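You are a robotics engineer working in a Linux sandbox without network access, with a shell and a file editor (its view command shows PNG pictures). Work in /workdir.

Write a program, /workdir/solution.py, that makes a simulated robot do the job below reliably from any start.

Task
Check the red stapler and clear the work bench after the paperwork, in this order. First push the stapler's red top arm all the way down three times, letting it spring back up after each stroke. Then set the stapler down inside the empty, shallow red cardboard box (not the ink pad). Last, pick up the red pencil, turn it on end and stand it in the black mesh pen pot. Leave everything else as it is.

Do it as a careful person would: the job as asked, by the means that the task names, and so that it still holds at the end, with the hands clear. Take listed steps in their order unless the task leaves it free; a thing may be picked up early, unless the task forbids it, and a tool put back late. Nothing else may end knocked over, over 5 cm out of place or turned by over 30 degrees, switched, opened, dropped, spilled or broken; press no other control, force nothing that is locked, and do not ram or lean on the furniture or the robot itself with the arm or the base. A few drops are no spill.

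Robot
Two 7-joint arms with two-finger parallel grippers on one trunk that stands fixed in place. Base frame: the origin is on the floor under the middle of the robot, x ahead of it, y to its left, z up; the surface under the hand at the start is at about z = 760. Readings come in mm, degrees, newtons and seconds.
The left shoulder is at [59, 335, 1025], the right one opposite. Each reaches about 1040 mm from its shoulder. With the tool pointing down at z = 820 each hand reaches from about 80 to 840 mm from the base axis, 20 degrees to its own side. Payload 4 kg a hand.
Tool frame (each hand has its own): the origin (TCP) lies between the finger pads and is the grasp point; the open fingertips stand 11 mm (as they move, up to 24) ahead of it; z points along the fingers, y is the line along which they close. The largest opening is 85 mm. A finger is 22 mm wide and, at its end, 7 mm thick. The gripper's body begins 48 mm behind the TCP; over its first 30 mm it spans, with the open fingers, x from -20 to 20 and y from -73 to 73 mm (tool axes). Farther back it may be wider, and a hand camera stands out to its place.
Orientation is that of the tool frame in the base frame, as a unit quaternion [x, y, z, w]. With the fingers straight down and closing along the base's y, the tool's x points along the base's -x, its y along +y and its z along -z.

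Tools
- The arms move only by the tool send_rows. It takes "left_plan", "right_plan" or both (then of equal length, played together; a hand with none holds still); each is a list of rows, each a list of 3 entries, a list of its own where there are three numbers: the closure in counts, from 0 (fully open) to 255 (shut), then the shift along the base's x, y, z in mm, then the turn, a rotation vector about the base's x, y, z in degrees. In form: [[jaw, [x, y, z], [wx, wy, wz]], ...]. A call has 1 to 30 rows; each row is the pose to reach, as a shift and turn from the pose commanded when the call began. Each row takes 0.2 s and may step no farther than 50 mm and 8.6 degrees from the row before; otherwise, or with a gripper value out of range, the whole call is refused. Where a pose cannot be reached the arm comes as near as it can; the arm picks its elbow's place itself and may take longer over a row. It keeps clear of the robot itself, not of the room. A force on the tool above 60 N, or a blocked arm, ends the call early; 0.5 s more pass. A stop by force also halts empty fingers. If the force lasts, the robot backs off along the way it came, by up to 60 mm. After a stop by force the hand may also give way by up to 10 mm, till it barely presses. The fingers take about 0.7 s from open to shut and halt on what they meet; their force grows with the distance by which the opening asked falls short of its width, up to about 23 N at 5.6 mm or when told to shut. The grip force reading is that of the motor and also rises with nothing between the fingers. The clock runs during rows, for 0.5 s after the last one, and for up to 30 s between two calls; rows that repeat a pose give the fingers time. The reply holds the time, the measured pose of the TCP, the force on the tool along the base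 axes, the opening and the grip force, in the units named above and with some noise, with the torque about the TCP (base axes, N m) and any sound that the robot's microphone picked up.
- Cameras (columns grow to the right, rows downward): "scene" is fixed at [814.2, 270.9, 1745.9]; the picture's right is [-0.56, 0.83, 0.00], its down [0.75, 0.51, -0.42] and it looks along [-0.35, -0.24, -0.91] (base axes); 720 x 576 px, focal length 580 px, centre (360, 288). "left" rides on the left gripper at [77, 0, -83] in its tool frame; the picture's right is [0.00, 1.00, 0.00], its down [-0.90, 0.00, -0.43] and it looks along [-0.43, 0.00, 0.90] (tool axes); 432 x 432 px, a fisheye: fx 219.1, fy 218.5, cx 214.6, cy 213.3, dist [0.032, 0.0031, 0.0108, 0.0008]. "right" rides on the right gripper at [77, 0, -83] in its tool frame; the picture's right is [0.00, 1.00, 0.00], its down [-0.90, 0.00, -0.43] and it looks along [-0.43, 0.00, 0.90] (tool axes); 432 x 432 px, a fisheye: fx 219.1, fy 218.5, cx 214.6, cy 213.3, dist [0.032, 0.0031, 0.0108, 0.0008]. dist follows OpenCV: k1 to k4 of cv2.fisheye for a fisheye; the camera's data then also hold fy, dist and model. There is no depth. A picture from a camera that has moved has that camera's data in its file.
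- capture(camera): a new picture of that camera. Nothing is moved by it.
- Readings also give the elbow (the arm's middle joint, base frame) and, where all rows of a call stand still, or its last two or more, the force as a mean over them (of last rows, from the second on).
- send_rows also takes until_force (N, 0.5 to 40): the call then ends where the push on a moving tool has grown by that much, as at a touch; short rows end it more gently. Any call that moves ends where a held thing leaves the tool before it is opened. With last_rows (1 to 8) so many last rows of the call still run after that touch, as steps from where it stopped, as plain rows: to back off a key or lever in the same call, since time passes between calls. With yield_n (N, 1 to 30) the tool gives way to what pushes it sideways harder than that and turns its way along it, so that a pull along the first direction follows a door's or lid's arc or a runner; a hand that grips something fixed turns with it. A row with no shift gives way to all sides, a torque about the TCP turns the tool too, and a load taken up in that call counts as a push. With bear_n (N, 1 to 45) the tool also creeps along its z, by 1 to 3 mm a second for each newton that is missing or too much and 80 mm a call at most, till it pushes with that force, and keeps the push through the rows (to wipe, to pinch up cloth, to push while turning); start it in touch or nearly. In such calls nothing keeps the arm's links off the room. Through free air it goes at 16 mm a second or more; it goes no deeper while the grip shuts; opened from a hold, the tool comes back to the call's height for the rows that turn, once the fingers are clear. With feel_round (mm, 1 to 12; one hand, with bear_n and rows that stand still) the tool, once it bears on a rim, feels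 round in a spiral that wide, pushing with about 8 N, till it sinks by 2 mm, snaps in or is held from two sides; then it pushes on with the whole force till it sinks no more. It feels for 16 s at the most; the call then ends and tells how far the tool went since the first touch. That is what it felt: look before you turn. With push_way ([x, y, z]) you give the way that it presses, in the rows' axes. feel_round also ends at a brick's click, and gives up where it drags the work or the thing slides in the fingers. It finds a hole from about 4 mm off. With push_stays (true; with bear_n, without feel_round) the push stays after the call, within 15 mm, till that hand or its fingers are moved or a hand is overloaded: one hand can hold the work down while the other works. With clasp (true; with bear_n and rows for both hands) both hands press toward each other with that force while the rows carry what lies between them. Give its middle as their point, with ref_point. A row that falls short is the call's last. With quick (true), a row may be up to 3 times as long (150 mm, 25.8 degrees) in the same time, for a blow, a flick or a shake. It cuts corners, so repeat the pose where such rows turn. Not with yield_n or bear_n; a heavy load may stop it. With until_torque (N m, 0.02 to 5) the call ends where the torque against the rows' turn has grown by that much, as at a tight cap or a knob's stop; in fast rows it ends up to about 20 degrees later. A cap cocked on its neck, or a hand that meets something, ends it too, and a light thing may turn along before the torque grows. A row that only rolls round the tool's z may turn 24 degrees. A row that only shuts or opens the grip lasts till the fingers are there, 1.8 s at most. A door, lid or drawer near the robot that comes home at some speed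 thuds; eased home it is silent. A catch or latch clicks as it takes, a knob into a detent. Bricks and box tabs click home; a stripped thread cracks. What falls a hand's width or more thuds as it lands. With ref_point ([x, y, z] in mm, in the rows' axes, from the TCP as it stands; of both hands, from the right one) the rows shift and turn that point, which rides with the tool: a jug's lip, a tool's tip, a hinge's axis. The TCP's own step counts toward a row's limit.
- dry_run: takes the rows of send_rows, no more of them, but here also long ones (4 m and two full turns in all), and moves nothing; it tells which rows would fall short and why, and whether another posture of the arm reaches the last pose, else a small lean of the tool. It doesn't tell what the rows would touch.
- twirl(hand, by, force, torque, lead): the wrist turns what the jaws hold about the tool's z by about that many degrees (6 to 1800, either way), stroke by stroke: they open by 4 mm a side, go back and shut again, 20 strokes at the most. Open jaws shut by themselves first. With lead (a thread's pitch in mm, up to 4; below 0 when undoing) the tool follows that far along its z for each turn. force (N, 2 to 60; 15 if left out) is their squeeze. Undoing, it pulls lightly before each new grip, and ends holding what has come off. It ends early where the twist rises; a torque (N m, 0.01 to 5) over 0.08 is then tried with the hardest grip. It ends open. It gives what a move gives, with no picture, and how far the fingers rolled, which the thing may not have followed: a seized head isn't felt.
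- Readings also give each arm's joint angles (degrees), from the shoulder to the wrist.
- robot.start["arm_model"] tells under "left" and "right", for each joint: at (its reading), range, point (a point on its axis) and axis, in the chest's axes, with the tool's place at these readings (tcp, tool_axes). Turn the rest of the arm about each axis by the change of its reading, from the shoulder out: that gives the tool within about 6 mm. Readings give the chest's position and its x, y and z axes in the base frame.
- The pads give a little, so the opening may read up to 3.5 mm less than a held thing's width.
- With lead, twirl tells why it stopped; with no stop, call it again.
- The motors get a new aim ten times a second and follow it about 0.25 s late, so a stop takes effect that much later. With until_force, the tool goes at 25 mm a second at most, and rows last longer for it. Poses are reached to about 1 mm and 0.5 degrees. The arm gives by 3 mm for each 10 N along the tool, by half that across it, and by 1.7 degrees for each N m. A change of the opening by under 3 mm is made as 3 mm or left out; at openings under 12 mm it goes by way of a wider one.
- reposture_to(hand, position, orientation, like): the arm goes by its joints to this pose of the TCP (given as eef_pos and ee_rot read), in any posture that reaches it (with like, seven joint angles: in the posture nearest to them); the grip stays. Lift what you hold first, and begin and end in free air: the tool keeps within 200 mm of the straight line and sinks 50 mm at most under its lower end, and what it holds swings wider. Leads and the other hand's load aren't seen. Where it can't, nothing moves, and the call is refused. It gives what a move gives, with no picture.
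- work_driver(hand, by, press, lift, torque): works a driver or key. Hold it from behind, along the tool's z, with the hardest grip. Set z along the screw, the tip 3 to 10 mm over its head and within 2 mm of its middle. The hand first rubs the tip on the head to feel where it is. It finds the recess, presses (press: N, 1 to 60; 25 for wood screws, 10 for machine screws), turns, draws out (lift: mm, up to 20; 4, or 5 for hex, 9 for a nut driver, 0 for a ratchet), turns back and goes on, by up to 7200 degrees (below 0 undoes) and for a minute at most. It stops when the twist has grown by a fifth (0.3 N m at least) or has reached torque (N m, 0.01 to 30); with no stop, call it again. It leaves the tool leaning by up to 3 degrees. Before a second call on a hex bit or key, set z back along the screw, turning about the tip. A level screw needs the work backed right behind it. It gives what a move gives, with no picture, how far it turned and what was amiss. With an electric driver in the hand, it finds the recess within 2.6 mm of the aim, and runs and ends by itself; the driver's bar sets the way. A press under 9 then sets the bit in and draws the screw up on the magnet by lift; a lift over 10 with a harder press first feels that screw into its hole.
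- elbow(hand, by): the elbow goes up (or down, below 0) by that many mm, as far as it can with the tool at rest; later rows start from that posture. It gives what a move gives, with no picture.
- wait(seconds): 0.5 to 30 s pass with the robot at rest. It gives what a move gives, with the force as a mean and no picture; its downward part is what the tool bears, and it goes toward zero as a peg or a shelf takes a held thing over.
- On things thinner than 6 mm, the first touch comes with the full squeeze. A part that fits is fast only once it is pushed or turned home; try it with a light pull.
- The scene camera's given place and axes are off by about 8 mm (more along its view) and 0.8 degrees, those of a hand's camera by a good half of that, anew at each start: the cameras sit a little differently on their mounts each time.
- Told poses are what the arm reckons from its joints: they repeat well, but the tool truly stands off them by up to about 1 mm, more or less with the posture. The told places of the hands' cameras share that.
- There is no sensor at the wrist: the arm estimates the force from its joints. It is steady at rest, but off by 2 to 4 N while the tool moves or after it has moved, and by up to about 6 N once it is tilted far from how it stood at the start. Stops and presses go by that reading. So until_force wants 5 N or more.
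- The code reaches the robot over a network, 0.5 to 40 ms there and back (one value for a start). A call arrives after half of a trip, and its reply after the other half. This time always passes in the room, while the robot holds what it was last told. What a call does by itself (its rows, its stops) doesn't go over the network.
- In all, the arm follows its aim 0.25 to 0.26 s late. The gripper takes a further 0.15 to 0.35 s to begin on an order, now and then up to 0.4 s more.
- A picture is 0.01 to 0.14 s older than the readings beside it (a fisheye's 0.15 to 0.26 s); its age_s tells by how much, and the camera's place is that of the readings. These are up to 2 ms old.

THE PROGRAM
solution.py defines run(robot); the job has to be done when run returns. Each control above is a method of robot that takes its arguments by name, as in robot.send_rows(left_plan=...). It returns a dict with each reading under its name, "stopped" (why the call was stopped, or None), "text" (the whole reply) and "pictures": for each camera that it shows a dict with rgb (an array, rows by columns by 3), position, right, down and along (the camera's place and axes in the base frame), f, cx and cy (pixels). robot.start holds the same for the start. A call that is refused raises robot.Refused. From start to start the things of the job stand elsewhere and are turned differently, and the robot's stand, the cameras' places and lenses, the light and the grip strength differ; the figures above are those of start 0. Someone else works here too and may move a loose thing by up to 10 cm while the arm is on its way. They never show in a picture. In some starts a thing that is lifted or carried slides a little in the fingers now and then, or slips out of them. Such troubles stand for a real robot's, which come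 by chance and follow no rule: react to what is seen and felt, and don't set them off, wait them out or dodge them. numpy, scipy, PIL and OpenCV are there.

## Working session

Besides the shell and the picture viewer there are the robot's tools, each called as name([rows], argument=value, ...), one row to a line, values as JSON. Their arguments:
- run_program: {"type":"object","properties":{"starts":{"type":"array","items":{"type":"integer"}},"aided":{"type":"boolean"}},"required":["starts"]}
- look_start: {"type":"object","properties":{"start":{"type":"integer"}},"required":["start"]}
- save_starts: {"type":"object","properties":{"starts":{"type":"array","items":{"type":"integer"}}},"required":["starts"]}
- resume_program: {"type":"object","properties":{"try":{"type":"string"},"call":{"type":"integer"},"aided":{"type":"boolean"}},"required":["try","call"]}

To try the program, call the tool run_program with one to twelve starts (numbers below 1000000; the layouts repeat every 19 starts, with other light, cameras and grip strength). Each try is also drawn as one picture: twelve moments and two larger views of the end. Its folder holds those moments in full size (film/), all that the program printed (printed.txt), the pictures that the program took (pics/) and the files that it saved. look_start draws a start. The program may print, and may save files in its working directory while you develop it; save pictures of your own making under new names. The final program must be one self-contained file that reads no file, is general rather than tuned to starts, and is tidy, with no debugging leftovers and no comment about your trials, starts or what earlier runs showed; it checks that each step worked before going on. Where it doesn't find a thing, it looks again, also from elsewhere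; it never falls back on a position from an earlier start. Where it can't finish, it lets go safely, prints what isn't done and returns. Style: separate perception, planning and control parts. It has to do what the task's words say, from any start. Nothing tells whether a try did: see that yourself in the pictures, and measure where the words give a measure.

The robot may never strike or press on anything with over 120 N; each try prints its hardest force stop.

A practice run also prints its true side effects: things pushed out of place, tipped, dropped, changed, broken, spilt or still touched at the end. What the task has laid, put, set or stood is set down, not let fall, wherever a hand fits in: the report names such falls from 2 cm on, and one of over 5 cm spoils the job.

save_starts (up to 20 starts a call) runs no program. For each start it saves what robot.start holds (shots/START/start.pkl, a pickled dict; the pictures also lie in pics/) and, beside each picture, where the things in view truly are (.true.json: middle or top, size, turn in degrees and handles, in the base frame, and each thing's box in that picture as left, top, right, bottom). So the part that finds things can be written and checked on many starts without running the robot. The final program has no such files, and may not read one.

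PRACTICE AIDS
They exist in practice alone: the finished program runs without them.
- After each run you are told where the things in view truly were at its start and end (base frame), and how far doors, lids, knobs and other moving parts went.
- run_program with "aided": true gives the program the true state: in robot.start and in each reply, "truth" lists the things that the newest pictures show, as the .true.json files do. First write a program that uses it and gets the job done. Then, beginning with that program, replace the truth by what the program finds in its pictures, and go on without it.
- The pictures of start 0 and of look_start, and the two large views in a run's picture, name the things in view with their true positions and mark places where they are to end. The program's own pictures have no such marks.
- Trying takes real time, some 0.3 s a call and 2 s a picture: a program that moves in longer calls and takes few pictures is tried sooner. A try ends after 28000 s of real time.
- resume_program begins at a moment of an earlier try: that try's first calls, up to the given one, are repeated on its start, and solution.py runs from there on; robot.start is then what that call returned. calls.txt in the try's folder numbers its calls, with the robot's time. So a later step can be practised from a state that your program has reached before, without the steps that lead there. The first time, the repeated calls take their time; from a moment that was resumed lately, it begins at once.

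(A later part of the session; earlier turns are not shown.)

View /tmp/o.png

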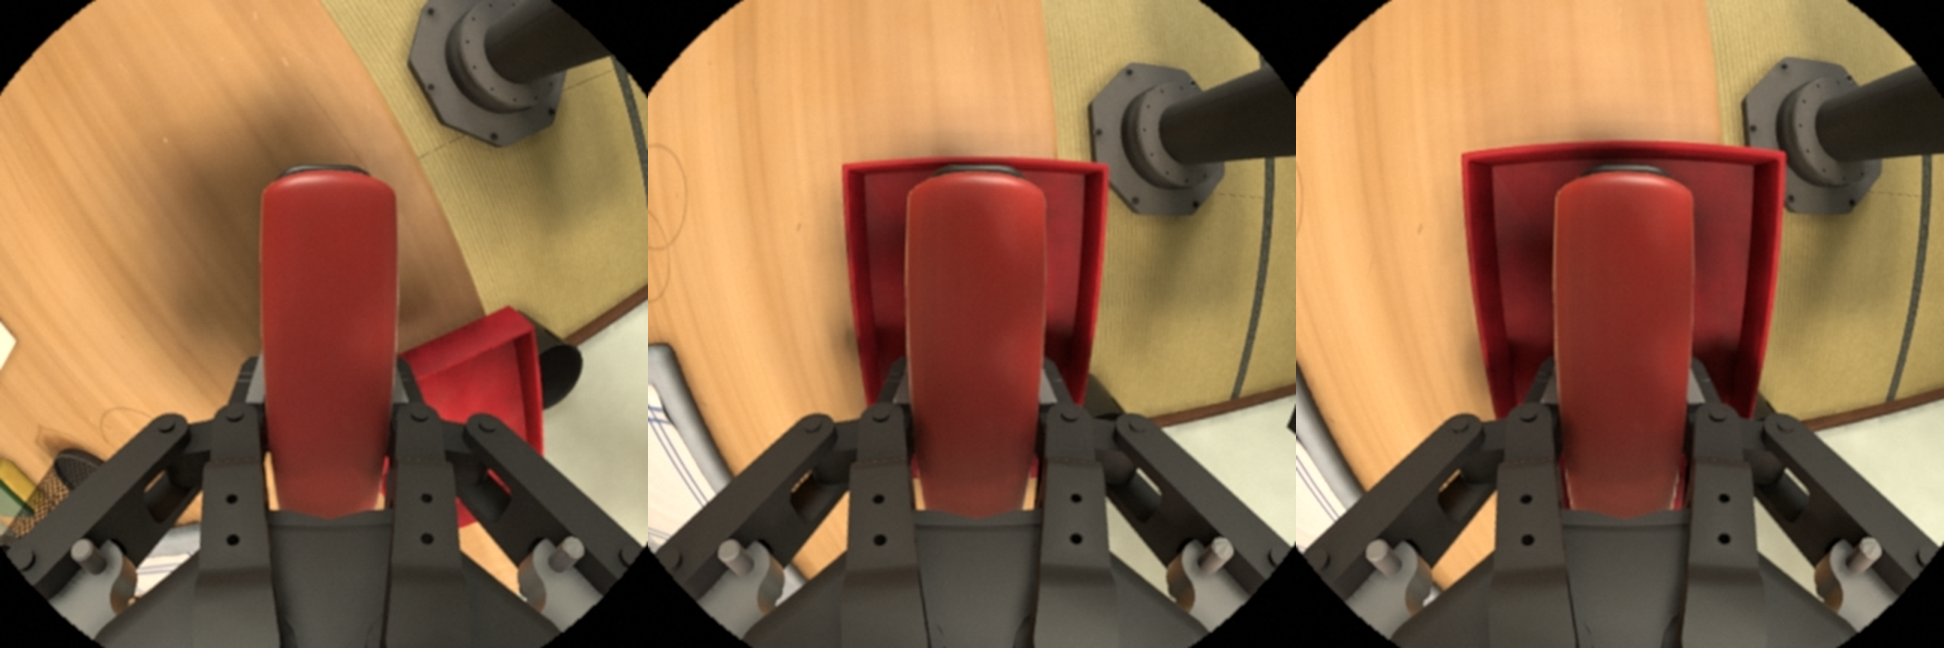

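run_program(starts=[58,59,60,61,62,63,64,65,66,67], aided=false)

```text
start 58: the program ran to its end; ended at 312 s after 191 calls; force stops 0; side effects: none; picture: runs/015_start58/film.png
truly, at the start (base frame, mm): stapler arm middle [698.0, -232.0, 801.0], turned to -0.0 degrees (shut 0.0, open 9.0); stapler middle [698.0, -231.0, 776.0], turned -72.0 degrees; red box top [670.0, 298.0, 764.0], turned 16.0 degrees; pencil middle [613.0, -71.0, 764.0], turned -150.0 degrees; pen pot top [870.0, 150.0, 764.0], turned -90.0 degrees; red card box middle [670.0, 298.0, 773.0], turned 16.0 degrees; pen middle [858.0, 146.0, 825.0], turned -100.0 degrees; pen middle [875.0, 142.0, 824.0], turned -104.0 degrees; pen pot middle [870.0, 150.0, 809.0], turned -90.0 degrees
truly, at the end (base frame, mm): stapler arm middle [669.0, 301.0, 805.0], turned to -0.0 degrees (shut 0.0, open 9.0); stapler middle [670.0, 299.0, 780.0], turned 106.0 degrees; pencil middle [900.0, 143.0, 850.0], turned -5.0 degrees; pen pot top [870.0, 150.0, 764.0], turned -90.0 degrees; red card box middle [670.0, 298.0, 773.0], turned 16.0 degrees
truly, parts that move: stapler arm turns from 0 (shut) to 9 (open) degrees: -0 at the start, -0 to 9 on the way, -0 at the end; left bench drawer slides from 0 (shut) to 320 (open) mm: 0 at the start, 0 to 0 on the way, 0 at the end; right bench drawer slides from 0 (shut) to 320 (open) mm: 0 at the start, 0 to 0 on the way, 0 at the end; disc player play key slides from 0 (shut) to 2 (open) mm: -0 at the start, -0 to -0 on the way, -0 at the end; disc player skip key slides from 0 (shut) to 2 (open) mm: -0 at the start, -0 to -0 on the way, -0 at the end; disc player open catch slides from 0 (shut) to 6 (open) mm: -0 at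 the start, -0 to -0 on the way, -0 at the end
Trying to press the stapler three times: the stapler's arm is not under the fingers.
Trying to stand the pencil in the pot: stopped in row 3 (left hand): the held thing left the tool; the commanded pose is now the measured one.
The job is done.

start 59: the program ran to its end; ended at 231 s after 137 calls; force stops 0; side effects: none; picture: runs/015_start59/film.png
truly, at the start (base frame, mm): stapler arm middle [639.0, -136.0, 801.0], turned to -0.0 degrees (shut 0.0, open 9.0); stapler middle [638.0, -137.0, 776.0], turned 65.0 degrees; red box top [555.0, 212.0, 764.0], turned -89.0 degrees; pencil middle [533.0, -184.0, 764.0], turned 63.0 degrees; pen pot top [820.0, 200.0, 764.0], turned -90.0 degrees; red card box middle [555.0, 212.0, 773.0], turned -89.0 degrees; pen middle [808.0, 196.0, 825.0], turned -100.0 degrees; pen middle [825.0, 192.0, 824.0], turned -104.0 degrees; pen pot middle [820.0, 200.0, 809.0], turned -90.0 degrees
truly, at the end (base frame, mm): stapler arm middle [556.0, 211.0, 805.0], turned to -0.0 degrees (shut 0.0, open 9.0); stapler middle [555.0, 211.0, 780.0], turned 1.0 degrees; pencil middle [851.0, 204.0, 850.0], turned -158.0 degrees; pen pot top [820.0, 200.0, 764.0], turned -90.0 degrees; red card box middle [555.0, 212.0, 773.0], turned -89.0 degrees
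truly, parts that move: stapler arm turns from 0 (shut) to 9 (open) degrees: -0 at the start, -0 to 9 on the way, -0 at the end; left bench drawer slides from 0 (shut) to 320 (open) mm: 0 at the start, 0 to 0 on the way, 0 at the end; right bench drawer slides from 0 (shut) to 320 (open) mm: 0 at the start, 0 to 0 on the way, 0 at the end; disc player play key slides from 0 (shut) to 2 (open) mm: -0 at the start, -0 to -0 on the way, -0 at the end; disc player skip key slides from 0 (shut) to 2 (open) mm: -0 at the start, -0 to -0 on the way, -0 at the end; disc player open catch slides from 0 (shut) to 6 (open) mm: -0 at the start, -0 to -0 on the way, -0 at the end
The job is done.

start 60: the program ran to its end; ended at 351 s after 198 calls; force stops 0; side effects: none; picture: runs/015_start60/film.png
truly, at the start (base frame, mm): stapler arm middle [630.0, 15.0, 801.0], turned to -0.0 degrees (shut 0.0, open 9.0); stapler middle [631.0, 16.0, 776.0], turned -143.0 degrees; red box top [579.0, 244.0, 764.0], turned -5.0 degrees; pencil middle [596.0, -266.0, 764.0], turned -47.0 degrees; pen pot top [870.0, 150.0, 764.0], turned -90.0 degrees; red card box middle [579.0, 244.0, 773.0], turned -5.0 degrees; pen middle [858.0, 146.0, 825.0], turned -100.0 degrees; pen middle [875.0, 142.0, 824.0], turned -104.0 degrees; pen pot middle [870.0, 150.0, 809.0], turned -90.0 degrees; new paperback middle [858.0, -208.0, 782.0], turned -97.0 degrees; paperback book middle [855.0, -210.0, 768.0], turned -84.0 degrees; right bench drawer middle [739.0, -215.0, 645.0], slid to 0.0 (shut 0.0, open 320.0)
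truly, at the end (base frame, mm): stapler arm middle [581.0, 244.0, 805.0], turned to -0.0 degrees (shut 0.0, open 9.0); stapler middle [581.0, 245.0, 780.0], turned -93.0 degrees; pencil middle [901.0, 156.0, 850.0], turned 24.0 degrees; pen pot top [870.0, 150.0, 764.0], turned -90.0 degrees; red card box middle [579.0, 244.0, 773.0], turned -5.0 degrees
truly, parts that move: stapler arm turns from 0 (shut) to 9 (open) degrees: -0 at the start, -0 to 9 on the way, -0 at the end; right bench drawer slides from 0 (shut) to 320 (open) mm: 0 at the start, 0 to 0 on the way, 0 at the end; left bench drawer slides from 0 (shut) to 320 (open) mm: 0 at the start, 0 to 0 on the way, 0 at the end; disc player play key slides from 0 (shut) to 2 (open) mm: -0 at the start, -0 to -0 on the way, -0 at the end; disc player skip key slides from 0 (shut) to 2 (open) mm: -0 at the start, -0 to -0 on the way, -0 at the end; disc player open catch slides from 0 (shut) to 6 (open) mm: -0 at the start, -0 to -0 on the way, -0 at the end
Trying to press the stapler three times: the stapler's arm is not under the fingers.
Trying to set the stapler in the box: the stapler has slid down in the fingers.
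Trying to stand the pencil in the pot: stopped in row 16 (right hand): the held thing left the tool; the commanded pose is now the measured one.
The job is done.

start 61: the program ran to its end; ended at 212 s after 132 calls; force stops 0; side effects: none; picture: runs/015_start61/film.png
truly, at the start (base frame, mm): stapler arm middle [583.0, -159.0, 801.0], turned to -0.0 degrees (shut 0.0, open 9.0); stapler middle [583.0, -158.0, 776.0], turned -73.0 degrees; red box top [511.0, 264.0, 764.0], turned -130.0 degrees; pencil middle [553.0, 27.0, 764.0], turned -161.0 degrees; pen pot top [770.0, 200.0, 764.0], turned -90.0 degrees; red card box middle [511.0, 264.0, 773.0], turned -130.0 degrees; pen middle [758.0, 196.0, 825.0], turned -100.0 degrees; pen middle [775.0, 192.0, 824.0], turned -104.0 degrees; pen pot middle [770.0, 200.0, 809.0], turned -90.0 degrees
truly, at the end (base frame, mm): stapler arm middle [512.0, 263.0, 805.0], turned to -0.0 degrees (shut 0.0, open 9.0); stapler middle [510.0, 264.0, 780.0], turned -40.0 degrees; pencil middle [803.0, 199.0, 849.0], turned 152.0 degrees; pen pot top [771.0, 200.0, 764.0], turned -90.0 degrees; red card box middle [511.0, 264.0, 773.0], turned -130.0 degrees
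truly, parts that move: stapler arm turns from 0 (shut) to 9 (open) degrees: -0 at the start, -0 to 9 on the way, -0 at the end; left bench drawer slides from 0 (shut) to 320 (open) mm: 0 at the start, 0 to 0 on the way, 0 at the end; right bench drawer slides from 0 (shut) to 320 (open) mm: 0 at the start, 0 to 0 on the way, 0 at the end; disc player play key slides from 0 (shut) to 2 (open) mm: -0 at the start, -0 to -0 on the way, -0 at the end; disc player skip key slides from 0 (shut) to 2 (open) mm: -0 at the start, -0 to -0 on the way, -0 at the end; disc player open catch slides from 0 (shut) to 6 (open) mm: -0 at the start, -0 to -0 on the way, -0 at the end; disc player lid turns from 0 (shut) to 100 (open) degrees: 0.1 at the start, 0.1 to 0.1 on the way, 0.1 at the end
The job is done.

start 62: the program ran to its end; ended at 230 s after 139 calls; force stops 0; side effects: none; picture: runs/015_start62/film.png
truly, at the start (base frame, mm): stapler arm middle [707.0, 45.0, 801.0], turned to -0.0 degrees (shut 0.0, open 9.0); stapler middle [706.0, 45.0, 776.0], turned -1.0 degrees; red box top [626.0, 283.0, 764.0], turned 161.0 degrees; pencil middle [582.0, -67.0, 764.0], turned 116.0 degrees; pen pot top [870.0, 150.0, 764.0], turned -90.0 degrees; red card box middle [626.0, 283.0, 773.0], turned 161.0 degrees; new paperback middle [858.0, -208.0, 782.0], turned -97.0 degrees; paperback book middle [855.0, -210.0, 768.0], turned -84.0 degrees
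truly, at the end (base frame, mm): stapler arm middle [627.0, 285.0, 805.0], turned to -0.0 degrees (shut 0.0, open 9.0); stapler middle [626.0, 284.0, 780.0], turned 71.0 degrees; pencil middle [903.0, 154.0, 850.0], turned -164.0 degrees; pen pot top [872.0, 150.0, 764.0], turned -89.0 degrees; red card box middle [626.0, 283.0, 773.0], turned 161.0 degrees
truly, parts that move: stapler arm turns from 0 (shut) to 9 (open) degrees: -0 at the start, -0 to 9 on the way, -0 at the end; left bench drawer slides from 0 (shut) to 320 (open) mm: 0 at the start, 0 to 0 on the way, 0 at the end; right bench drawer slides from 0 (shut) to 320 (open) mm: 0 at the start, 0 to 0 on the way, 0 at the end; disc player play key slides from 0 (shut) to 2 (open) mm: -0 at the start, -0 to -0 on the way, -0 at the end; disc player skip key slides from 0 (shut) to 2 (open) mm: -0 at the start, -0 to -0 on the way, -0 at the end; disc player open catch slides from 0 (shut) to 6 (open) mm: -0 at the start, -0 to -0 on the way, -0 at the end; iron heat dial turns from 0 (shut) to 270 (open) degrees: 0 at the start, 0 to 0 on the way, 0 at the end
The job is done.

start 63: the program ran to its end; ended at 222 s after 134 calls; force stops 0; side effects: none; picture: runs/015_start63/film.png
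truly, at the start (base frame, mm): stapler arm middle [578.0, 78.0, 801.0], turned to -0.0 degrees (shut 0.0, open 9.0); stapler middle [579.0, 78.0, 776.0], turned -176.0 degrees; red box top [559.0, 329.0, 764.0], turned -94.0 degrees; pencil middle [600.0, -207.0, 764.0], turned -96.0 degrees; pen pot top [770.0, 200.0, 764.0], turned -90.0 degrees; red card box middle [559.0, 329.0, 773.0], turned -94.0 degrees; pen middle [758.0, 196.0, 825.0], turned -100.0 degrees; pen middle [775.0, 192.0, 824.0], turned -104.0 degrees; pen pot middle [770.0, 200.0, 809.0], turned -90.0 degrees; handkerchief middle [835.0, 434.0, 779.0], its own corners [[710.0, 559.0, 779.0], [713.0, 310.0, 780.0], [961.0, 315.0, 779.0], [959.0, 557.0, 781.0]], 100% lying open; left bench drawer middle [639.0, 445.0, 645.0], slid to 0.0 (shut 0.0, open 320.0)
truly, at the end (base frame, mm): stapler arm middle [561.0, 329.0, 805.0], turned to -0.0 degrees (shut 0.0, open 9.0); stapler middle [559.0, 329.0, 780.0], turned -4.0 degrees; red box top [559.0, 329.0, 764.0], turned -94.0 degrees; pencil middle [802.0, 204.0, 850.0], turned -159.0 degrees; pen pot top [771.0, 200.0, 764.0], turned -90.0 degrees; red card box middle [559.0, 329.0, 773.0], turned -94.0 degrees
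truly, parts that move: stapler arm turns from 0 (shut) to 9 (open) degrees: -0 at the start, -0 to 9 on the way, -0 at the end; left bench drawer slides from 0 (shut) to 320 (open) mm: 0 at the start, 0 to 0 on the way, 0 at the end; right bench drawer slides from 0 (shut) to 320 (open) mm: 0 at the start, 0 to 0 on the way, 0 at the end; disc player play key slides from 0 (shut) to 2 (open) mm: -0 at the start, -0 to -0 on the way, -0 at the end; disc player skip key slides from 0 (shut) to 2 (open) mm: -0 at the start, -0 to -0 on the way, -0 at the end; disc player open catch slides from 0 (shut) to 6 (open) mm: -0 at the start, -0 to -0 on the way, -0 at the end; disc player lid turns from 0 (shut) to 100 (open) degrees: 0.1 at the start, 0.1 to 0.1 on the way, 0.1 at the end
The job is done.

start 64: the program ran to its end; ended at 222 s after 137 calls; force stops 0; side effects: none; picture: runs/015_start64/film.png
truly, at the start (base frame, mm): stapler arm middle [504.0, 31.0, 801.0], turned to -0.0 degrees (shut 0.0, open 9.0); stapler middle [504.0, 33.0, 776.0], turned -91.0 degrees; red box top [587.0, 380.0, 764.0], turned -48.0 degrees; pencil middle [655.0, -252.0, 764.0], turned -43.0 degrees; pen pot top [820.0, 200.0, 764.0], turned -90.0 degrees; red card box middle [587.0, 380.0, 773.0], turned -48.0 degrees; pen middle [808.0, 196.0, 825.0], turned -100.0 degrees; pen middle [825.0, 192.0, 824.0], turned -104.0 degrees; pen pot middle [820.0, 200.0, 809.0], turned -90.0 degrees
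truly, at the end (base frame, mm): stapler arm middle [588.0, 382.0, 805.0], turned to -0.0 degrees (shut 0.0, open 9.0); stapler middle [587.0, 381.0, 780.0], turned 43.0 degrees; pencil middle [851.0, 204.0, 849.0], turned -168.0 degrees; pen pot top [820.0, 200.0, 764.0], turned -90.0 degrees; red card box middle [587.0, 380.0, 773.0], turned -48.0 degrees
truly, parts that move: stapler arm turns from 0 (shut) to 9 (open) degrees: -0 at the start, -0 to 9 on the way, -0 at the end; left bench drawer slides from 0 (shut) to 320 (open) mm: 0 at the start, 0 to 0 on the way, 0 at the end; right bench drawer slides from 0 (shut) to 320 (open) mm: 0 at the start, 0 to 0 on the way, 0 at the end; disc player play key slides from 0 (shut) to 2 (open) mm: -0 at the start, -0 to -0 on the way, -0 at the end; disc player skip key slides from 0 (shut) to 2 (open) mm: -0 at the start, -0 to -0 on the way, -0 at the end; disc player open catch slides from 0 (shut) to 6 (open) mm: -0 at the start, -0 to -0 on the way, -0 at the end
The job is done.

start 65: the program ran to its end; ended at 282 s after 173 calls; force stops 0; side effects: none; picture: runs/015_start65/film.png
truly, at the start (base frame, mm): stapler arm middle [608.0, -129.0, 801.0], turned to -0.0 degrees (shut 0.0, open 9.0); stapler middle [607.0, -128.0, 776.0], turned -39.0 degrees; red box top [614.0, 234.0, 764.0], turned -15.0 degrees; pencil middle [711.0, -249.0, 764.0], turned 101.0 degrees; pen pot top [820.0, 150.0, 764.0], turned -90.0 degrees; red card box middle [614.0, 234.0, 773.0], turned -15.0 degrees; new paperback middle [808.0, -208.0, 782.0], turned -97.0 degrees
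truly, at the end (base frame, mm): stapler arm middle [617.0, 236.0, 805.0], turned to -0.0 degrees (shut 0.0, open 9.0); stapler middle [617.0, 235.0, 780.0], turned 76.0 degrees; pencil middle [852.0, 153.0, 850.0], turned -168.0 degrees; pen pot top [820.0, 150.0, 764.0], turned -90.0 degrees; red card box middle [612.0, 235.0, 773.0], turned -16.0 degrees
truly, parts that move: stapler arm turns from 0 (shut) to 9 (open) degrees: -0 at the start, -0 to 9 on the way, -0 at the end; left bench drawer slides from 0 (shut) to 320 (open) mm: 0 at the start, 0 to 0 on the way, 0 at the end; right bench drawer slides from 0 (shut) to 320 (open) mm: 0 at the start, 0 to 0 on the way, 0 at the end; disc player play key slides from 0 (shut) to 2 (open) mm: -0 at the start, -0 to -0 on the way, -0 at the end; disc player skip key slides from 0 (shut) to 2 (open) mm: -0 at the start, -0 to -0 on the way, -0 at the end; disc player open catch slides from 0 (shut) to 6 (open) mm: -0 at the start, -0 to -0 on the way, -0 at the end; disc player lid turns from 0 (shut) to 100 (open) degrees: 0.1 at the start, 0.1 to 0.1 on the way, 0.1 at the end
Trying to set the stapler in the box: the stapler is not seen wholly in the box.
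Trying to stand the pencil in the pot: the pencil is not where it was.
The job is done.

start 66: the program ran to its end; ended at 223 s after 141 calls; force stops 0; side effects: none; picture: runs/015_start66/film.png
truly, at the start (base frame, mm): stapler arm middle [647.0, -245.0, 801.0], turned to -0.0 degrees (shut 0.0, open 9.0); stapler middle [648.0, -244.0, 776.0], turned -148.0 degrees; red box top [570.0, 309.0, 764.0], turned -31.0 degrees; pencil middle [664.0, -57.0, 764.0], turned 164.0 degrees; pen pot top [820.0, 150.0, 764.0], turned -90.0 degrees; red card box middle [570.0, 309.0, 773.0], turned -31.0 degrees; new paperback middle [808.0, -208.0, 782.0], turned -97.0 degrees; paperback book middle [805.0, -210.0, 768.0], turned -84.0 degrees; right bench drawer middle [689.0, -215.0, 645.0], slid to 0.0 (shut 0.0, open 320.0); recipe card middle [795.0, -40.0, 761.0], turned -86.0 degrees; cassette middle [795.0, -380.0, 764.0], turned -100.0 degrees
truly, at the end (base frame, mm): stapler arm middle [570.0, 309.0, 805.0], turned to -0.0 degrees (shut 0.0, open 9.0); stapler middle [571.0, 310.0, 780.0], turned -121.0 degrees; pencil middle [855.0, 152.0, 850.0], turned 24.0 degrees; pen pot top [824.0, 150.0, 764.0], turned -88.0 degrees; red card box middle [571.0, 310.0, 773.0], turned -31.0 degrees
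truly, parts that move: stapler arm turns from 0 (shut) to 9 (open) degrees: -0 at the start, -0 to 9 on the way, -0 at the end; right bench drawer slides from 0 (shut) to 320 (open) mm: 0 at the start, 0 to 0 on the way, 0 at the end; left bench drawer slides from 0 (shut) to 320 (open) mm: 0 at the start, 0 to 0 on the way, 0 at the end; disc player play key slides from 0 (shut) to 2 (open) mm: -0 at the start, -0 to -0 on the way, -0 at the end; disc player skip key slides from 0 (shut) to 2 (open) mm: -0 at the start, -0 to -0 on the way, -0 at the end; disc player open catch slides from 0 (shut) to 6 (open) mm: -0 at the start, -0 to -0 on the way, -0 at the end
The job is done.

start 67: the program ran to its end; ended at 282 s after 169 calls; force stops 0; side effects: none; picture: runs/015_start67/film.png
truly, at the start (base frame, mm): stapler arm middle [688.0, -187.0, 801.0], turned to -0.0 degrees (shut 0.0, open 9.0); stapler middle [688.0, -185.0, 776.0], turned -92.0 degrees; red box top [590.0, 0.0, 764.0], turned -177.0 degrees; pencil middle [680.0, -340.0, 764.0], turned -39.0 degrees; pen pot top [870.0, 100.0, 764.0], turned -90.0 degrees; red card box middle [590.0, 0.0, 773.0], turned -177.0 degrees; pen middle [858.0, 96.0, 825.0], turned -100.0 degrees; pen middle [875.0, 92.0, 824.0], turned -104.0 degrees; pen pot middle [870.0, 100.0, 809.0], turned -90.0 degrees
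truly, at the end (base frame, mm): stapler arm middle [591.0, -2.0, 805.0], turned to -0.0 degrees (shut 0.0, open 9.0); stapler middle [591.0, -1.0, 780.0], turned -86.0 degrees; pencil middle [903.0, 105.0, 849.0], turned -152.0 degrees; pen pot top [872.0, 100.0, 764.0], turned -89.0 degrees
truly, parts that move: stapler arm turns from 0 (shut) to 9 (open) degrees: -0 at the start, -0 to 9 on the way, -0 at the end; left bench drawer slides from 0 (shut) to 320 (open) mm: 0 at the start, 0 to 0 on the way, 0 at the end; iron heat dial turns from 0 (shut) to 270 (open) degrees: 0 at the start, 0 to 0 on the way, 0 at the end; right bench drawer slides from 0 (shut) to 320 (open) mm: 0 at the start, 0 to 0 on the way, 0 at the end; disc player play key slides from 0 (shut) to 2 (open) mm: -0 at the start, -0 to -0 on the way, -0 at the end; disc player skip key slides from 0 (shut) to 2 (open) mm: -0 at the start, -0 to -0 on the way, -0 at the end; disc player open catch slides from 0 (shut) to 6 (open) mm: -0 at the start, -0 to -0 on the way, -0 at the end
Trying to stand the pencil in the pot: stopped in row 3 (right hand): the held thing left the tool; the commanded pose is now the measured one.
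Trying to stand the pencil in the pot: stopped in row 7 (right hand): the held thing left the tool; the commanded pose is now the measured one.
The job is done.
```

View /workdir/runs/015_start65/film.png

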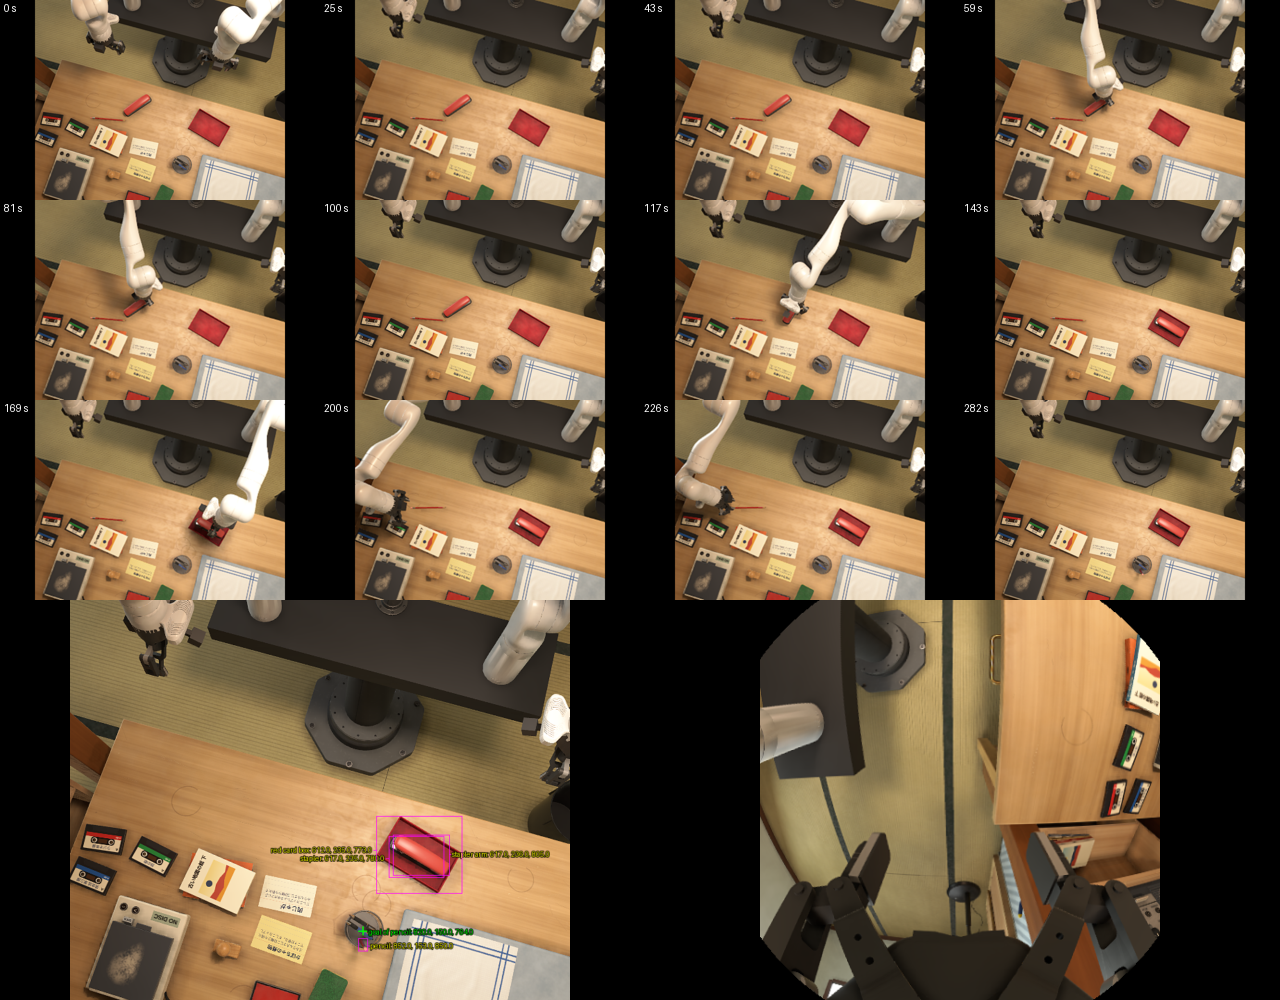

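```bash
cd /workdir && head -c 2500 runs/015_start58/calls.txt; echo; ls runs/015_start58/film; cat dev/R.py
```

```text
1 4.2 s send_rows
2 8.3 s send_rows
3 10.4 s reposture_to
4 13.8 s send_rows
5 16.7 s send_rows
6 16.7 s capture
7 20.3 s send_rows
8 20.3 s capture
9 23.4 s send_rows
10 23.5 s capture
11 26.4 s send_rows
12 28.9 s send_rows
13 31.0 s reposture_to
14 34.4 s send_rows
15 34.4 s capture
16 37.7 s send_rows
17 37.8 s capture
18 40.9 s send_rows
19 40.9 s capture
20 43.7 s send_rows
21 46.2 s send_rows
22 48.6 s reposture_to
23 49.1 s capture
24 50.2 s capture
25 54.3 s send_rows
26 54.3 s capture
27 56.5 s send_rows
28 57.8 s send_rows
29 59.7 s send_rows
30 62.0 s send_rows
31 63.9 s send_rows
32 66.9 s send_rows
33 66.9 s capture
34 71.2 s send_rows
35 71.2 s capture
36 73.3 s send_rows
37 74.6 s send_rows
38 76.3 s send_rows
39 76.3 s capture
40 77.4 s send_rows
41 78.5 s send_rows
42 79.6 s send_rows
43 80.7 s send_rows
44 81.8 s send_rows
45 82.9 s send_rows
46 84.0 s send_rows
47 85.1 s send_rows
48 86.4 s send_rows
49 87.5 s send_rows
50 89.2 s send_rows
51 89.2 s capture
52 90.4 s send_rows
53 91.5 s send_rows
54 92.6 s send_rows
55 93.7 s send_rows
56 94.8 s send_rows
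57 95.9 s send_rows
58 97.0 s send_rows
59 98.3 s send_rows
60 99.4 s send_rows
61 101.1 s send_rows
62 101.1 s capture
63 102.3 s send_rows
64 103.4 s send_rows
65 104.5 s send_rows
66 105.6 s send_rows
67 106.7 s send_rows
68 107.8 s send_rows
69 108.9 s send_rows
70 110.3 s send_rows
71 111.5 s send_rows
72 113.1 s send_rows
73 115.2 s send_rows
74 116.9 s send_rows
75 120.1 s send_rows
76 120.1 s capture
77 126.0 s send_rows
78 128.7 s send_rows
79 128.7 s capture
80 130.2 s send_rows
81 131.5 s send_rows
82 134.7 s send_rows
83 134.7 s capture
84 136.2 s send_rows
85 137.7 s send_rows
86 137.7 s capture
87 138.7 s send_rows
88 139.6 s send_rows
89 140.5 s send_rows
90 141.4 s send_rows
91 142.4 s send_rows
92 143.5 s send_rows
93 144.4 s send_rows
94 145.3 s send_rows
95 146.2 s send_rows
96 147.1 s send_rows
97 147.1 s capture
98 148.1 s send_rows
99 149.0 s send_rows
100 151.6 s send_rows
101 151.6 s capture
102 153.1 s send_rows
103 155.7 s send_rows
104 156.9 s send_rows
105 158.3 s send_rows
106 161.8 s send_rows
107 161.8 s capture
108 166.6 s send_rows
109 166.6 s capture
110 168.1 s send_rows
111 169.4 s send_rows
112 172.7 s send_rows
113 172.7 s capture
114 174.7 s send_rows
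115 176.2 s send_rows
116 176.2 s capture
117 177.2 s send_rows
118 178.1 s send_rows
119 179.0 s send_rows
120 179.9 s send_rows
121 180.8 s send_rows
122 181.7 s send_rows
123 182.6 s send_rows
124
00_0s.png
01_26s.png
02_49s.png
03_62s.png
04_84s.png
05_107s.png
06_129s.png
07_162s.png
08_192s.png
09_222s.png
10_256s.png
11_312s.png
exec(open('/workdir/dev/P.py').read())
import json
from PIL import Image
def pic(run,name):
    p=json.load(open(f'/workdir/runs/{run}/pics/{name}.json')); p['rgb']=np.array(Image.open(f'/workdir/runs/{run}/pics/{name}.png').convert('RGB')); return p
CAMAX=np.array([[0,1,0],[-.9026,0,-.4305],[-.4305,0,.9026]]).T
def tool_of(p):
    A=np.array([p[k] for k in ('right','down','along')]).T@CAMAX.T
    return Frame(np.array(p['position'])-A@CAMERA_IN_TOOL,A)
def view_of(run,name,corr=None,op=85):
    p=pic(run,name); v=View(p,np.zeros(6) if corr is None else corr)
    if v.fisheye:
        for part in gripper_parts(op): v.hide(tool_of(p).place(part),3 if corr is not None else 14)
    return v
def names(run,cam=''):
    return sorted(f.split('/')[-1][:-4] for f in glob.glob(f'/workdir/runs/{run}/pics/*{cam}.png'))
def cal(run):
    out={}; known=[]
    for h in HANDS:
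        vs=[view_of(run,n) for n in names(run,h)[1:4]]
        out[h],m=calibrate(vs); known+=vs
    out['scene'],m=calibrate([view_of(run,names(run,'scene')[1])],known)
    return out
```

```bash
cd /workdir && cat parts/b2_things.py
```

```text
def oblong(length, width):
    return lambda along, across: (np.abs(along) < length / 2) & (np.abs(across) < width / 2)


def disc(radius):
    return lambda along, across: np.hypot(along, across) < radius


def likely_places(region, step, yaws, height, map_of, inner, outer, count=3):
    """Places where the map of a grid at that height is high in the inner shape and low between the two."""
    grid = Grid(*region, step, BENCH_Z + height)
    values = map_of(grid).astype(np.float32)
    offsets = step * (np.indices((2 * int(115 / step) + 1,) * 2) - int(115 / step))
    best = np.full(values.shape, -np.inf)
    best_yaw = np.zeros(values.shape)
    for yaw in yaws:
        along, across = (np.tensordot(heading(a)[:2], offsets, 1) for a in (yaw, yaw + 90))
        inside, around = inner(along, across), outer(along, across) & ~inner(along, across)
        kernel = (inside / inside.sum() - around / around.sum()).astype(np.float32)
        score = cv2.filter2D(values, -1, kernel, borderType=cv2.BORDER_CONSTANT)
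        best_yaw[score > best] = yaw
        best = np.maximum(best, score)
    places = []
    for _ in range(count):
        row, column = np.unravel_index(best.argmax(), best.shape)
        if best[row, column] < 0.15:
            break
        point = grid.point(row, column)
        places.append(Frame.level([*point[:2], BENCH_Z], best_yaw[row, column]))
        best[np.linalg.norm(grid.points - point, axis=2) < 35] = -np.inf
    return places


def thin_parts(image, size):
    """How far each pixel stands out from all that is wider than the size."""
    return cv2.morphologyEx(image, cv2.MORPH_TOPHAT, cv2.getStructuringElement(cv2.MORPH_ELLIPSE, (size, size)))


def nearest_edges(view, image, contrast, pixels, normals, reach):
    """For each pixel: the way to the best edge along its normal, how clear that edge is (0 to 1),
    and whether the pixel is in view."""
    offsets = np.arange(-reach - 2.5, reach + 2.6, 0.5)
    profiles = view.sample(image, pixels[:, None] + normals[:, None] * offsets[:, None])
    means = np.lib.stride_tricks.sliding_window_view(profiles, 5, axis=1).mean(axis=2)
    response, offsets = contrast(means[:, :-6], means[:, 6:]), offsets[5:-5]
    seen = np.isfinite(response[:, np.abs(offsets) <= 1]).all(axis=1)
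    response = np.nan_to_num(response)
    peak = (response * (1 - 0.3 * np.abs(offsets) / reach))[:, 1:-1].argmax(axis=1) + 1
    before, strength, after = (response[np.arange(len(peak)), peak + k] for k in (-1, 0, 1))
    return offsets[peak] + 0.5 * peak_offset(before, strength, after), ramp(strength, 0.3, 1.0) * seen, seen


def fit_outline(view, image, contrast, body, guess, spread, reach, least):
    """Moves a convex body till its outline lies on the image's edges. The spread tells how free
    it is along and about its own axes, the reach how far off the guess may be. The score is
    that of the worse of its two level directions, and drops if less than the least share is seen."""
    spread = np.array(spread, float)
    free = np.flatnonzero(spread)
    step = np.zeros(6)
    scale = view.mm_per_pixel(guess.place(body.mean(axis=0)))
    for pixel_reach in np.ceil(np.geomspace(max(3.0, reach / scale), 3.0, 7)):
        frame = guess.moved(step)
        first, second, share = view.outline(frame.place(body))
        rim = body[first] * (1 - share) + body[second] * share
        pixels = view.project(frame.place(rim))
        tangents = view.project(frame.place(rim + 0.01 * (body[second] - body[first]))) - pixels
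        normals = tangents[:, ::-1] * [1, -1] / (np.linalg.norm(tangents, axis=1, keepdims=True) + 1e-9)
        normals *= np.sign(((pixels - pixels.mean(axis=0)) * normals).sum())
        misses, trust, seen = nearest_edges(view, image, contrast, pixels, normals, pixel_reach)
        slopes = np.stack([((view.project(guess.moved(step + nudge).place(rim)) - pixels) * normals).sum(axis=1)
                           for nudge in 0.1 * np.eye(6)[free]], axis=1) / 0.1
        change = np.zeros(len(free))
        for tolerance in (pixel_reach, pixel_reach / 2, pixel_reach / 3):
            weights = trust / (1 + ((misses - slopes @ change) / tolerance) ** 2)
            change = np.linalg.solve((slopes.T * weights) @ slopes + np.diag(spread[free] ** -2.0),
                                     slopes.T @ (weights * misses) - step[free] / spread[free] ** 2)
        step[free] += change
    agreement = trust * np.exp(-0.5 * ((misses - slopes @ change) / (1.0 + 0.4 / scale)) ** 2)
    facing = slopes[:, :2] ** 2 / ((slopes[:, :2] ** 2).sum(axis=1, keepdims=True) + 1e-9)
    scores = agreement @ facing / np.maximum(seen @ facing, least * facing.sum(axis=0) + 1e-9)
    return replace(guess.moved(step), score=float(scores.min()))


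def best_of(frames):
    return max(frames, key=lambda frame: frame.score, default=None)


class Stapler:
    """Origin under its middle, x towards its nose. It is seen by its red top arm."""

    NAME = "stapler"
    SURE = 0.6
    # Cross-sections of the arm: place along it, half width, lower and upper edge.
    SECTIONS = np.array([
        (-72.1, 10.8, 23.5, 40.1), (-68.3, 16.7, 26.5, 42.2), (-50, 17.7, 29.5, 46.3), (-21, 18.1, 35.5, 53.1),
        (16, 18.6, 38.5, 58.3), (44, 17.5, 43.5, 57.6), (60.3, 16, 44.5, 56.8), (65, 12, 44, 56.1),
        (67, 5, 43.5, 54.7)])
    PROFILE = np.array([(1.0, 0.0), (0.99, 0.54), (0.92, 0.75), (0.5, 1.0)])    # shares of width, height
    ARM = np.array([(along, side * half * wide, low + (high - low) * tall)
                    for (along, half, low, high), (wide, tall), side
                    in itertools.product(SECTIONS, PROFILE, (-1, 1))])
    BASE = lattice((-75, -25, 25, 75), (-19, 19), (0, 12))
    BODY = np.vstack([ARM, BASE])
    # How free a fit is along and about its axes.
    STANDING, ASKEW = (30, 30, 1, 0, 0, 20), (20, 20, 6, 4, 8, 15)
    HELD_FAST, HELD_LOOSE = (0.7, 0.7, 0.7, 0, 0, 0.7), (15, 1.5, 5, 0.5, 5, 1.5)

    @staticmethod
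    def contrast(inside, outside):
        return (inside - outside) / 0.15

    @classmethod
    def fit(cls, view, guess, least=0.3, spread=STANDING, reach=10.0):
        return fit_outline(view, view.scarlet, cls.contrast, cls.ARM, guess, spread, reach, least)

    @classmethod
    def fit_held(cls, view, guess):
        """In the fingers it may have slid along itself or swung about the pads."""
        unmoved = cls.fit(view, guess, spread=cls.HELD_FAST, reach=1.0)
        if unmoved.score > 0.72:
            return unmoved
        moved = best_of(cls.fit(view, guess.moved((slide, 0, 0, 0, swing, 0)), spread=cls.HELD_LOOSE)
                        for slide in (-14, 0, 14) for swing in (-10, 0, 10))
        return moved if moved.score > unmoved.score + 0.12 else unmoved

    @classmethod
    def find(cls, view, region, least=0.85):
        """It stands on the bench, or else askew on something low."""
        def colours(grid):
            coloured = ramp(view.crimson, 0.0, 0.25) - ramp(view.crimson, 0.55, 0.68)
            return np.nan_to_num(grid.seen_by(view, coloured), nan=0.3)

        places = likely_places(region, 3.0, np.arange(0, 180, 7.5), 45, colours, oblong(138, 32), oblong(180, 75))
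        places = [place.turned(turn) for place in places for turn in (0, 180)]
        standing = best_of(cls.fit(view, place, least) for place in places)
        if standing and standing.score < 0.7:
            propped = best_of(cls.fit(view, place.moved((0, 0, lift, 0, pitch, 0)), least, cls.ASKEW)
                              for place in places[:2] for lift, pitch in ((4, 0), (15, -10), (15, 10), (26, 0)))
            if propped.score > standing.score + 0.15:
                return propped
        return standing and standing.moved((0, 0, BENCH_Z - standing.position[2], 0, 0, 0))


class Box:
    """Origin under its middle, x along its length."""

    NAME = "box"
    SURE = 0.55
    LENGTH, WIDTH, HEIGHT, WALL, FLOOR = 170.0, 112.0, 26.0, 3.0, 4.0
    BODY = np.vstack([lattice((-84, 84), (-53.5, 53.5), (0,)), lattice((-85, 85), (-56.5, 56.5), (24.5,))])

    @staticmethod
    def contrast(inside, outside):
        return (inside - outside) / 0.5 * ramp(inside, 0.2, 0.45)

    @classmethod
    def fit(cls, view, guess, least=0.2):
        return fit_outline(view, view.crimson, cls.contrast, cls.BODY, guess, (30, 30, 1, 0, 0, 20), 16.0, least)

    @classmethod
    def find(cls, view, region, least=0.7):
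        def colours(grid):
            return np.nan_to_num(grid.seen_by(view, ramp(view.crimson, 0.1, 0.6)), nan=0.4)

        places = likely_places(region, 4.0, np.arange(0, 180, 7.5), 16, colours,
                               oblong(cls.LENGTH, cls.WIDTH), oblong(200, 150))
        return best_of(cls.fit(view, place.turned(turn), least) for place in places for turn in (0, 90))

    @classmethod
    def contains(cls, box, stapler):
        inside = np.array([cls.LENGTH, cls.WIDTH]) / 2 - cls.WALL
        return bool((np.abs(box.local(stapler.place(Stapler.BASE))[:, :2]) < inside + 2.5).all())


class Pot:
    """Origin under its middle."""

    NAME = "pen pot"
    SURE = 0.55
    RADIUS, HEIGHT, FLOOR, PENS_HEIGHT = 40.0, 98.0, 4.0, 132.0
    BODY = (RADIUS * heading(np.arange(0, 360, 7.5))[:, None] + np.outer((0, HEIGHT), UP)).reshape(-1, 3)

    @staticmethod
    def contrast(inside, outside):
        return (outside - inside) / 0.35

    @classmethod
    def fit(cls, view, guess, least=0.6):
        return fit_outline(view, view.brightness, cls.contrast, cls.BODY, guess, (20, 20, 0, 0, 0, 0), 8.0, least)

    @classmethod
    def find(cls, view, region, least=0.85):
        def blacks(grid):
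            return np.nan_to_num(grid.seen_by(view, view.blackness), nan=0.3)

        places = likely_places(region, 2.5, [0], cls.FLOOR, blacks, disc(cls.RADIUS), disc(60), count=6)
        return best_of(cls.fit(view, place.moved((x, y, 0, 0, 0, 0)), least)
                       for place in places for x, y in ((0, 0), (12, 0), (-12, 0), (0, 12), (0, -12)))

    @classmethod
    def pens_bearing(cls, view, pot):
        """Which way its pens lean: seen from above, they cover the wood that shows through the mesh."""
        bearings = np.arange(0, 360, 5.0)
        ring = pot.position + cls.HEIGHT * UP + np.arange(31, 37)[:, None, None] * heading(bearings)
        warmth = np.nan_to_num(view.sample(view.warmth, view.project(ring)), nan=-1.5).mean(axis=0)
        apart = np.abs(wrap(bearings[:, None] - bearings))
        within, beside = apart <= 15, (apart >= 30) & (apart <= 45)
        return float(bearings[((beside / beside.sum() - within / within.sum()) @ warmth).argmax()])


class Pencil:
    """Origin in the middle of its coloured part, x towards its bare point."""

    NAME = "pencil"
    SURE = 0.65
    HALF, POINT, RADIUS = 80, 14.0, 4.0
    BODY = lattice(np.linspace(-HALF - POINT, HALF + POINT, 12), (0,), (0,))
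    # How far it stands out from the wood, mm by mm: eraser, ferrule, shaft.
    PATTERN = np.interp(np.arange(2 * HALF + 1), (9, 11, 22, 24), (0.75, 0.45, 0.45, 1.0))

    @classmethod
    def best_line(cls, view, guess, reach, grain, slide):
        """The line of the guess's x-y plane that runs along a crimson ridge, with the ridge's
        height and colour at each mm of it."""
        along = np.arange(-cls.HALF - slide, cls.HALF + slide + 1)
        across = np.arange(-2 * reach - 8, 2 * reach + 8.01, grain)
        points = lattice(along, across, (0,)).reshape(len(along), len(across), 3)
        strip = view.sample(view.crimson, view.project(guess.place(points)))
        side = int(7 / grain)
        colours = strip[:, side:-side]
        heights = colours - np.fmax(strip[:, :-2 * side], strip[:, 2 * side:])
        ends = np.array(list(itertools.product(np.arange(-reach, reach + 0.01, grain), repeat=2)))
        middles, slopes = ends.mean(axis=1), (ends[:, 1] - ends[:, 0]) / (2 * cls.HALF)
        columns = np.round((middles[:, None] + slopes[:, None] * along - across[side]) / grain).astype(int)
        rows = np.arange(len(along))
        best = np.nan_to_num(np.clip(heights, 0, 1))[rows, columns].sum(axis=1).argmax()
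        line = guess.moved((0, middles[best], 0, 0, 0, np.degrees(np.arctan(slopes[best]))))
        return line, heights[rows, columns[best]], colours[rows, columns[best]]

    @classmethod
    def fit(cls, view, guess, least=0.35, reach=10.0, slide=25):
        """Looks for it in the guess's x-y plane, so far across and along from the guess. Each mm of it
        counts by its length in the picture, since what is seen flatly is apt to gleam."""
        line = cls.best_line(view, guess, reach, 1.0, slide)[0]
        line, heights, colours = cls.best_line(view, line, 2.0, 0.25, slide)
        pixels = view.project(line.place(lattice(np.arange(len(heights) + 1) - len(heights) / 2, (0,), (0,))))
        weights = np.linalg.norm(np.diff(pixels, axis=0), axis=1) + 1e-9
        weights /= weights.mean()
        shifts = np.arange(-slide, slide + 1)
        ridge, seen = weights * np.nan_to_num(ramp(heights, 0.0, 0.6)), weights * np.isfinite(heights)
        matches = np.array([np.correlate(ridge, pattern) - np.correlate(seen, pattern ** 2) / 2 - doubt
                            for pattern, doubt in ((cls.PATTERN, 0.0), (cls.PATTERN[::-1], 0.5))])
        flipped, first = np.unravel_index((matches - 0.02 * np.abs(shifts)).argmax(), matches.shape)
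        marks = ramp(heights, 0.1, 0.3) * (0.6 + 0.4 * ramp(colours, 0.0, 0.25))
        marks, weights = (values[first:first + len(cls.PATTERN)] for values in (marks, weights))
        score = np.nansum(weights * marks) / max(weights @ np.isfinite(marks), least * weights.sum())
        return replace(line.moved((shifts[first], 0, 0, 0, 0, 180 * flipped)), score=float(score))

    @classmethod
    def find(cls, view, region, least=0.85):
        def ridges(grid):
            return ramp(thin_parts(np.nan_to_num(grid.seen_by(view, view.crimson), nan=1.0), 9), 0.1, 0.5)

        places = likely_places(region, 2.0, np.arange(0, 180, 4), cls.RADIUS, ridges,
                               oblong(2 * cls.HALF, 7), oblong(2 * cls.HALF, 30), count=4)
        return best_of(cls.fit(view, place.moved((0, 0, cls.RADIUS, 0, 0, 0)), least) for place in places)

    @classmethod
    def standing_in(cls, view, pot):
        """How well the view shows it leaning on the pot's rim with its foot on the pot's floor."""
        feet = lattice(np.arange(-33, 34, 6), np.arange(-33, 34, 6), (Pot.FLOOR,))
        feet = feet[np.hypot(feet[:, 0], feet[:, 1]) < 36][:, None]
        ways = 34 * heading(np.arange(0, 360, 5.0)) + Pot.HEIGHT * UP - feet
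        ways /= np.linalg.norm(ways, axis=2, keepdims=True)
        points = pot.position + feet[:, :, None] + ways[:, :, None] * np.arange(70, 146, 4.0)[:, None]
        redness = view.sample(view.redness, view.project(points.reshape(-1, *points.shape[2:])))
        return float(ramp(np.nan_to_num(redness), 0.32, 0.42).mean(axis=1).max())


THINGS = (Stapler, Box, Pot, Pencil)


def bare_spots(view, spots, length, width):
    """Those of the spots (frames) round which the view shows nothing but the bench's wood."""
    patch = lattice(np.linspace(-length / 2, length / 2, 41), np.linspace(-width / 2, width / 2, 21), (0,))
    pixels = view.project(np.array([spot.place(patch) for spot in spots]))
    colour, brightness = view.sample(view.crimson, pixels), view.sample(view.brightness, pixels)
    other = (np.abs(colour - np.nanmedian(colour)) > 0.12) | (brightness < np.nanmedian(brightness) - 0.8)
    glare = brightness > view.brightness.max() - 0.02
    return [spot for spot, share in zip(spots, (other & ~glare).mean(axis=1)) if share < 0.01]


class Eyes:
    """Takes pictures and remembers where each thing was seen last."""

    def __init__(self, robot, arms):
        self.robot, self.arms = robot, arms
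        self.corrections = {}
        self.things = {}

    def view(self, camera):
        """A new picture, with the hands masked out."""
        picture = self.robot.capture(camera=camera)["pictures"][camera]
        view = View(picture, self.corrections.get(camera, np.zeros(6)))
        margin = 3 if camera in self.corrections else 14
        for hand in HANDS:
            parts = gripper_parts(self.arms.opening(hand)) + ([] if hand == camera else [HAND_OUTLINE])
            for part in parts:
                view.hide(self.arms.frame(hand).place(part), margin)
        return view

    def calibrate(self, camera, views, known=()):
        """Gives whether enough marks agree on the camera's correction."""
        correction, marks = calibrate(views, known)
        if marks >= 25:
            self.corrections[camera] = correction
        return marks >= 25

    def keep(self, kind, frame):
        """Remember a sighting if it is a sure one."""
        if frame is None or frame.score < kind.SURE:
            return None
        self.things[kind] = frame
        return frame

    def search(self, kind, views, region, **options):
        """The other red things have edges that look like the pencil, so they are masked out for it."""
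        for view, other in itertools.product(views, (Stapler, Box)):
            if kind is Pencil and other in self.things:
                view.hide(self.things[other].place(other.BODY))
        return self.keep(kind, best_of(filter(None, (kind.find(view, region, **options) for view in views))))

    def scan(self, views, kinds):
        """Search the whole bench for these things. Gives those that were not found."""
        return [kind for kind in kinds if not self.search(kind, views, WORK_AREA)]

    def find_near(self, kind, view, **options):
        """Search round the place where a thing was seen last."""
        middle = self.things[kind].position[:2]
        return self.search(kind, [view], (middle - 260, middle + 260), **options)

    def follow(self, kind, view):
        """Fit a thing that should still be about where it was, and may be partly hidden."""
        return self.keep(kind, kind.fit(view, self.things[kind]))

    def unmoved(self, kind, view, distance):
        """Whether a thing is still where it was seen last, though the fingers may hide most of it."""
        seen = kind.fit(view, self.things[kind], least=0.15)
        return seen.score >= 0.55 and seen.near(self.things[kind], distance, 5)
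```

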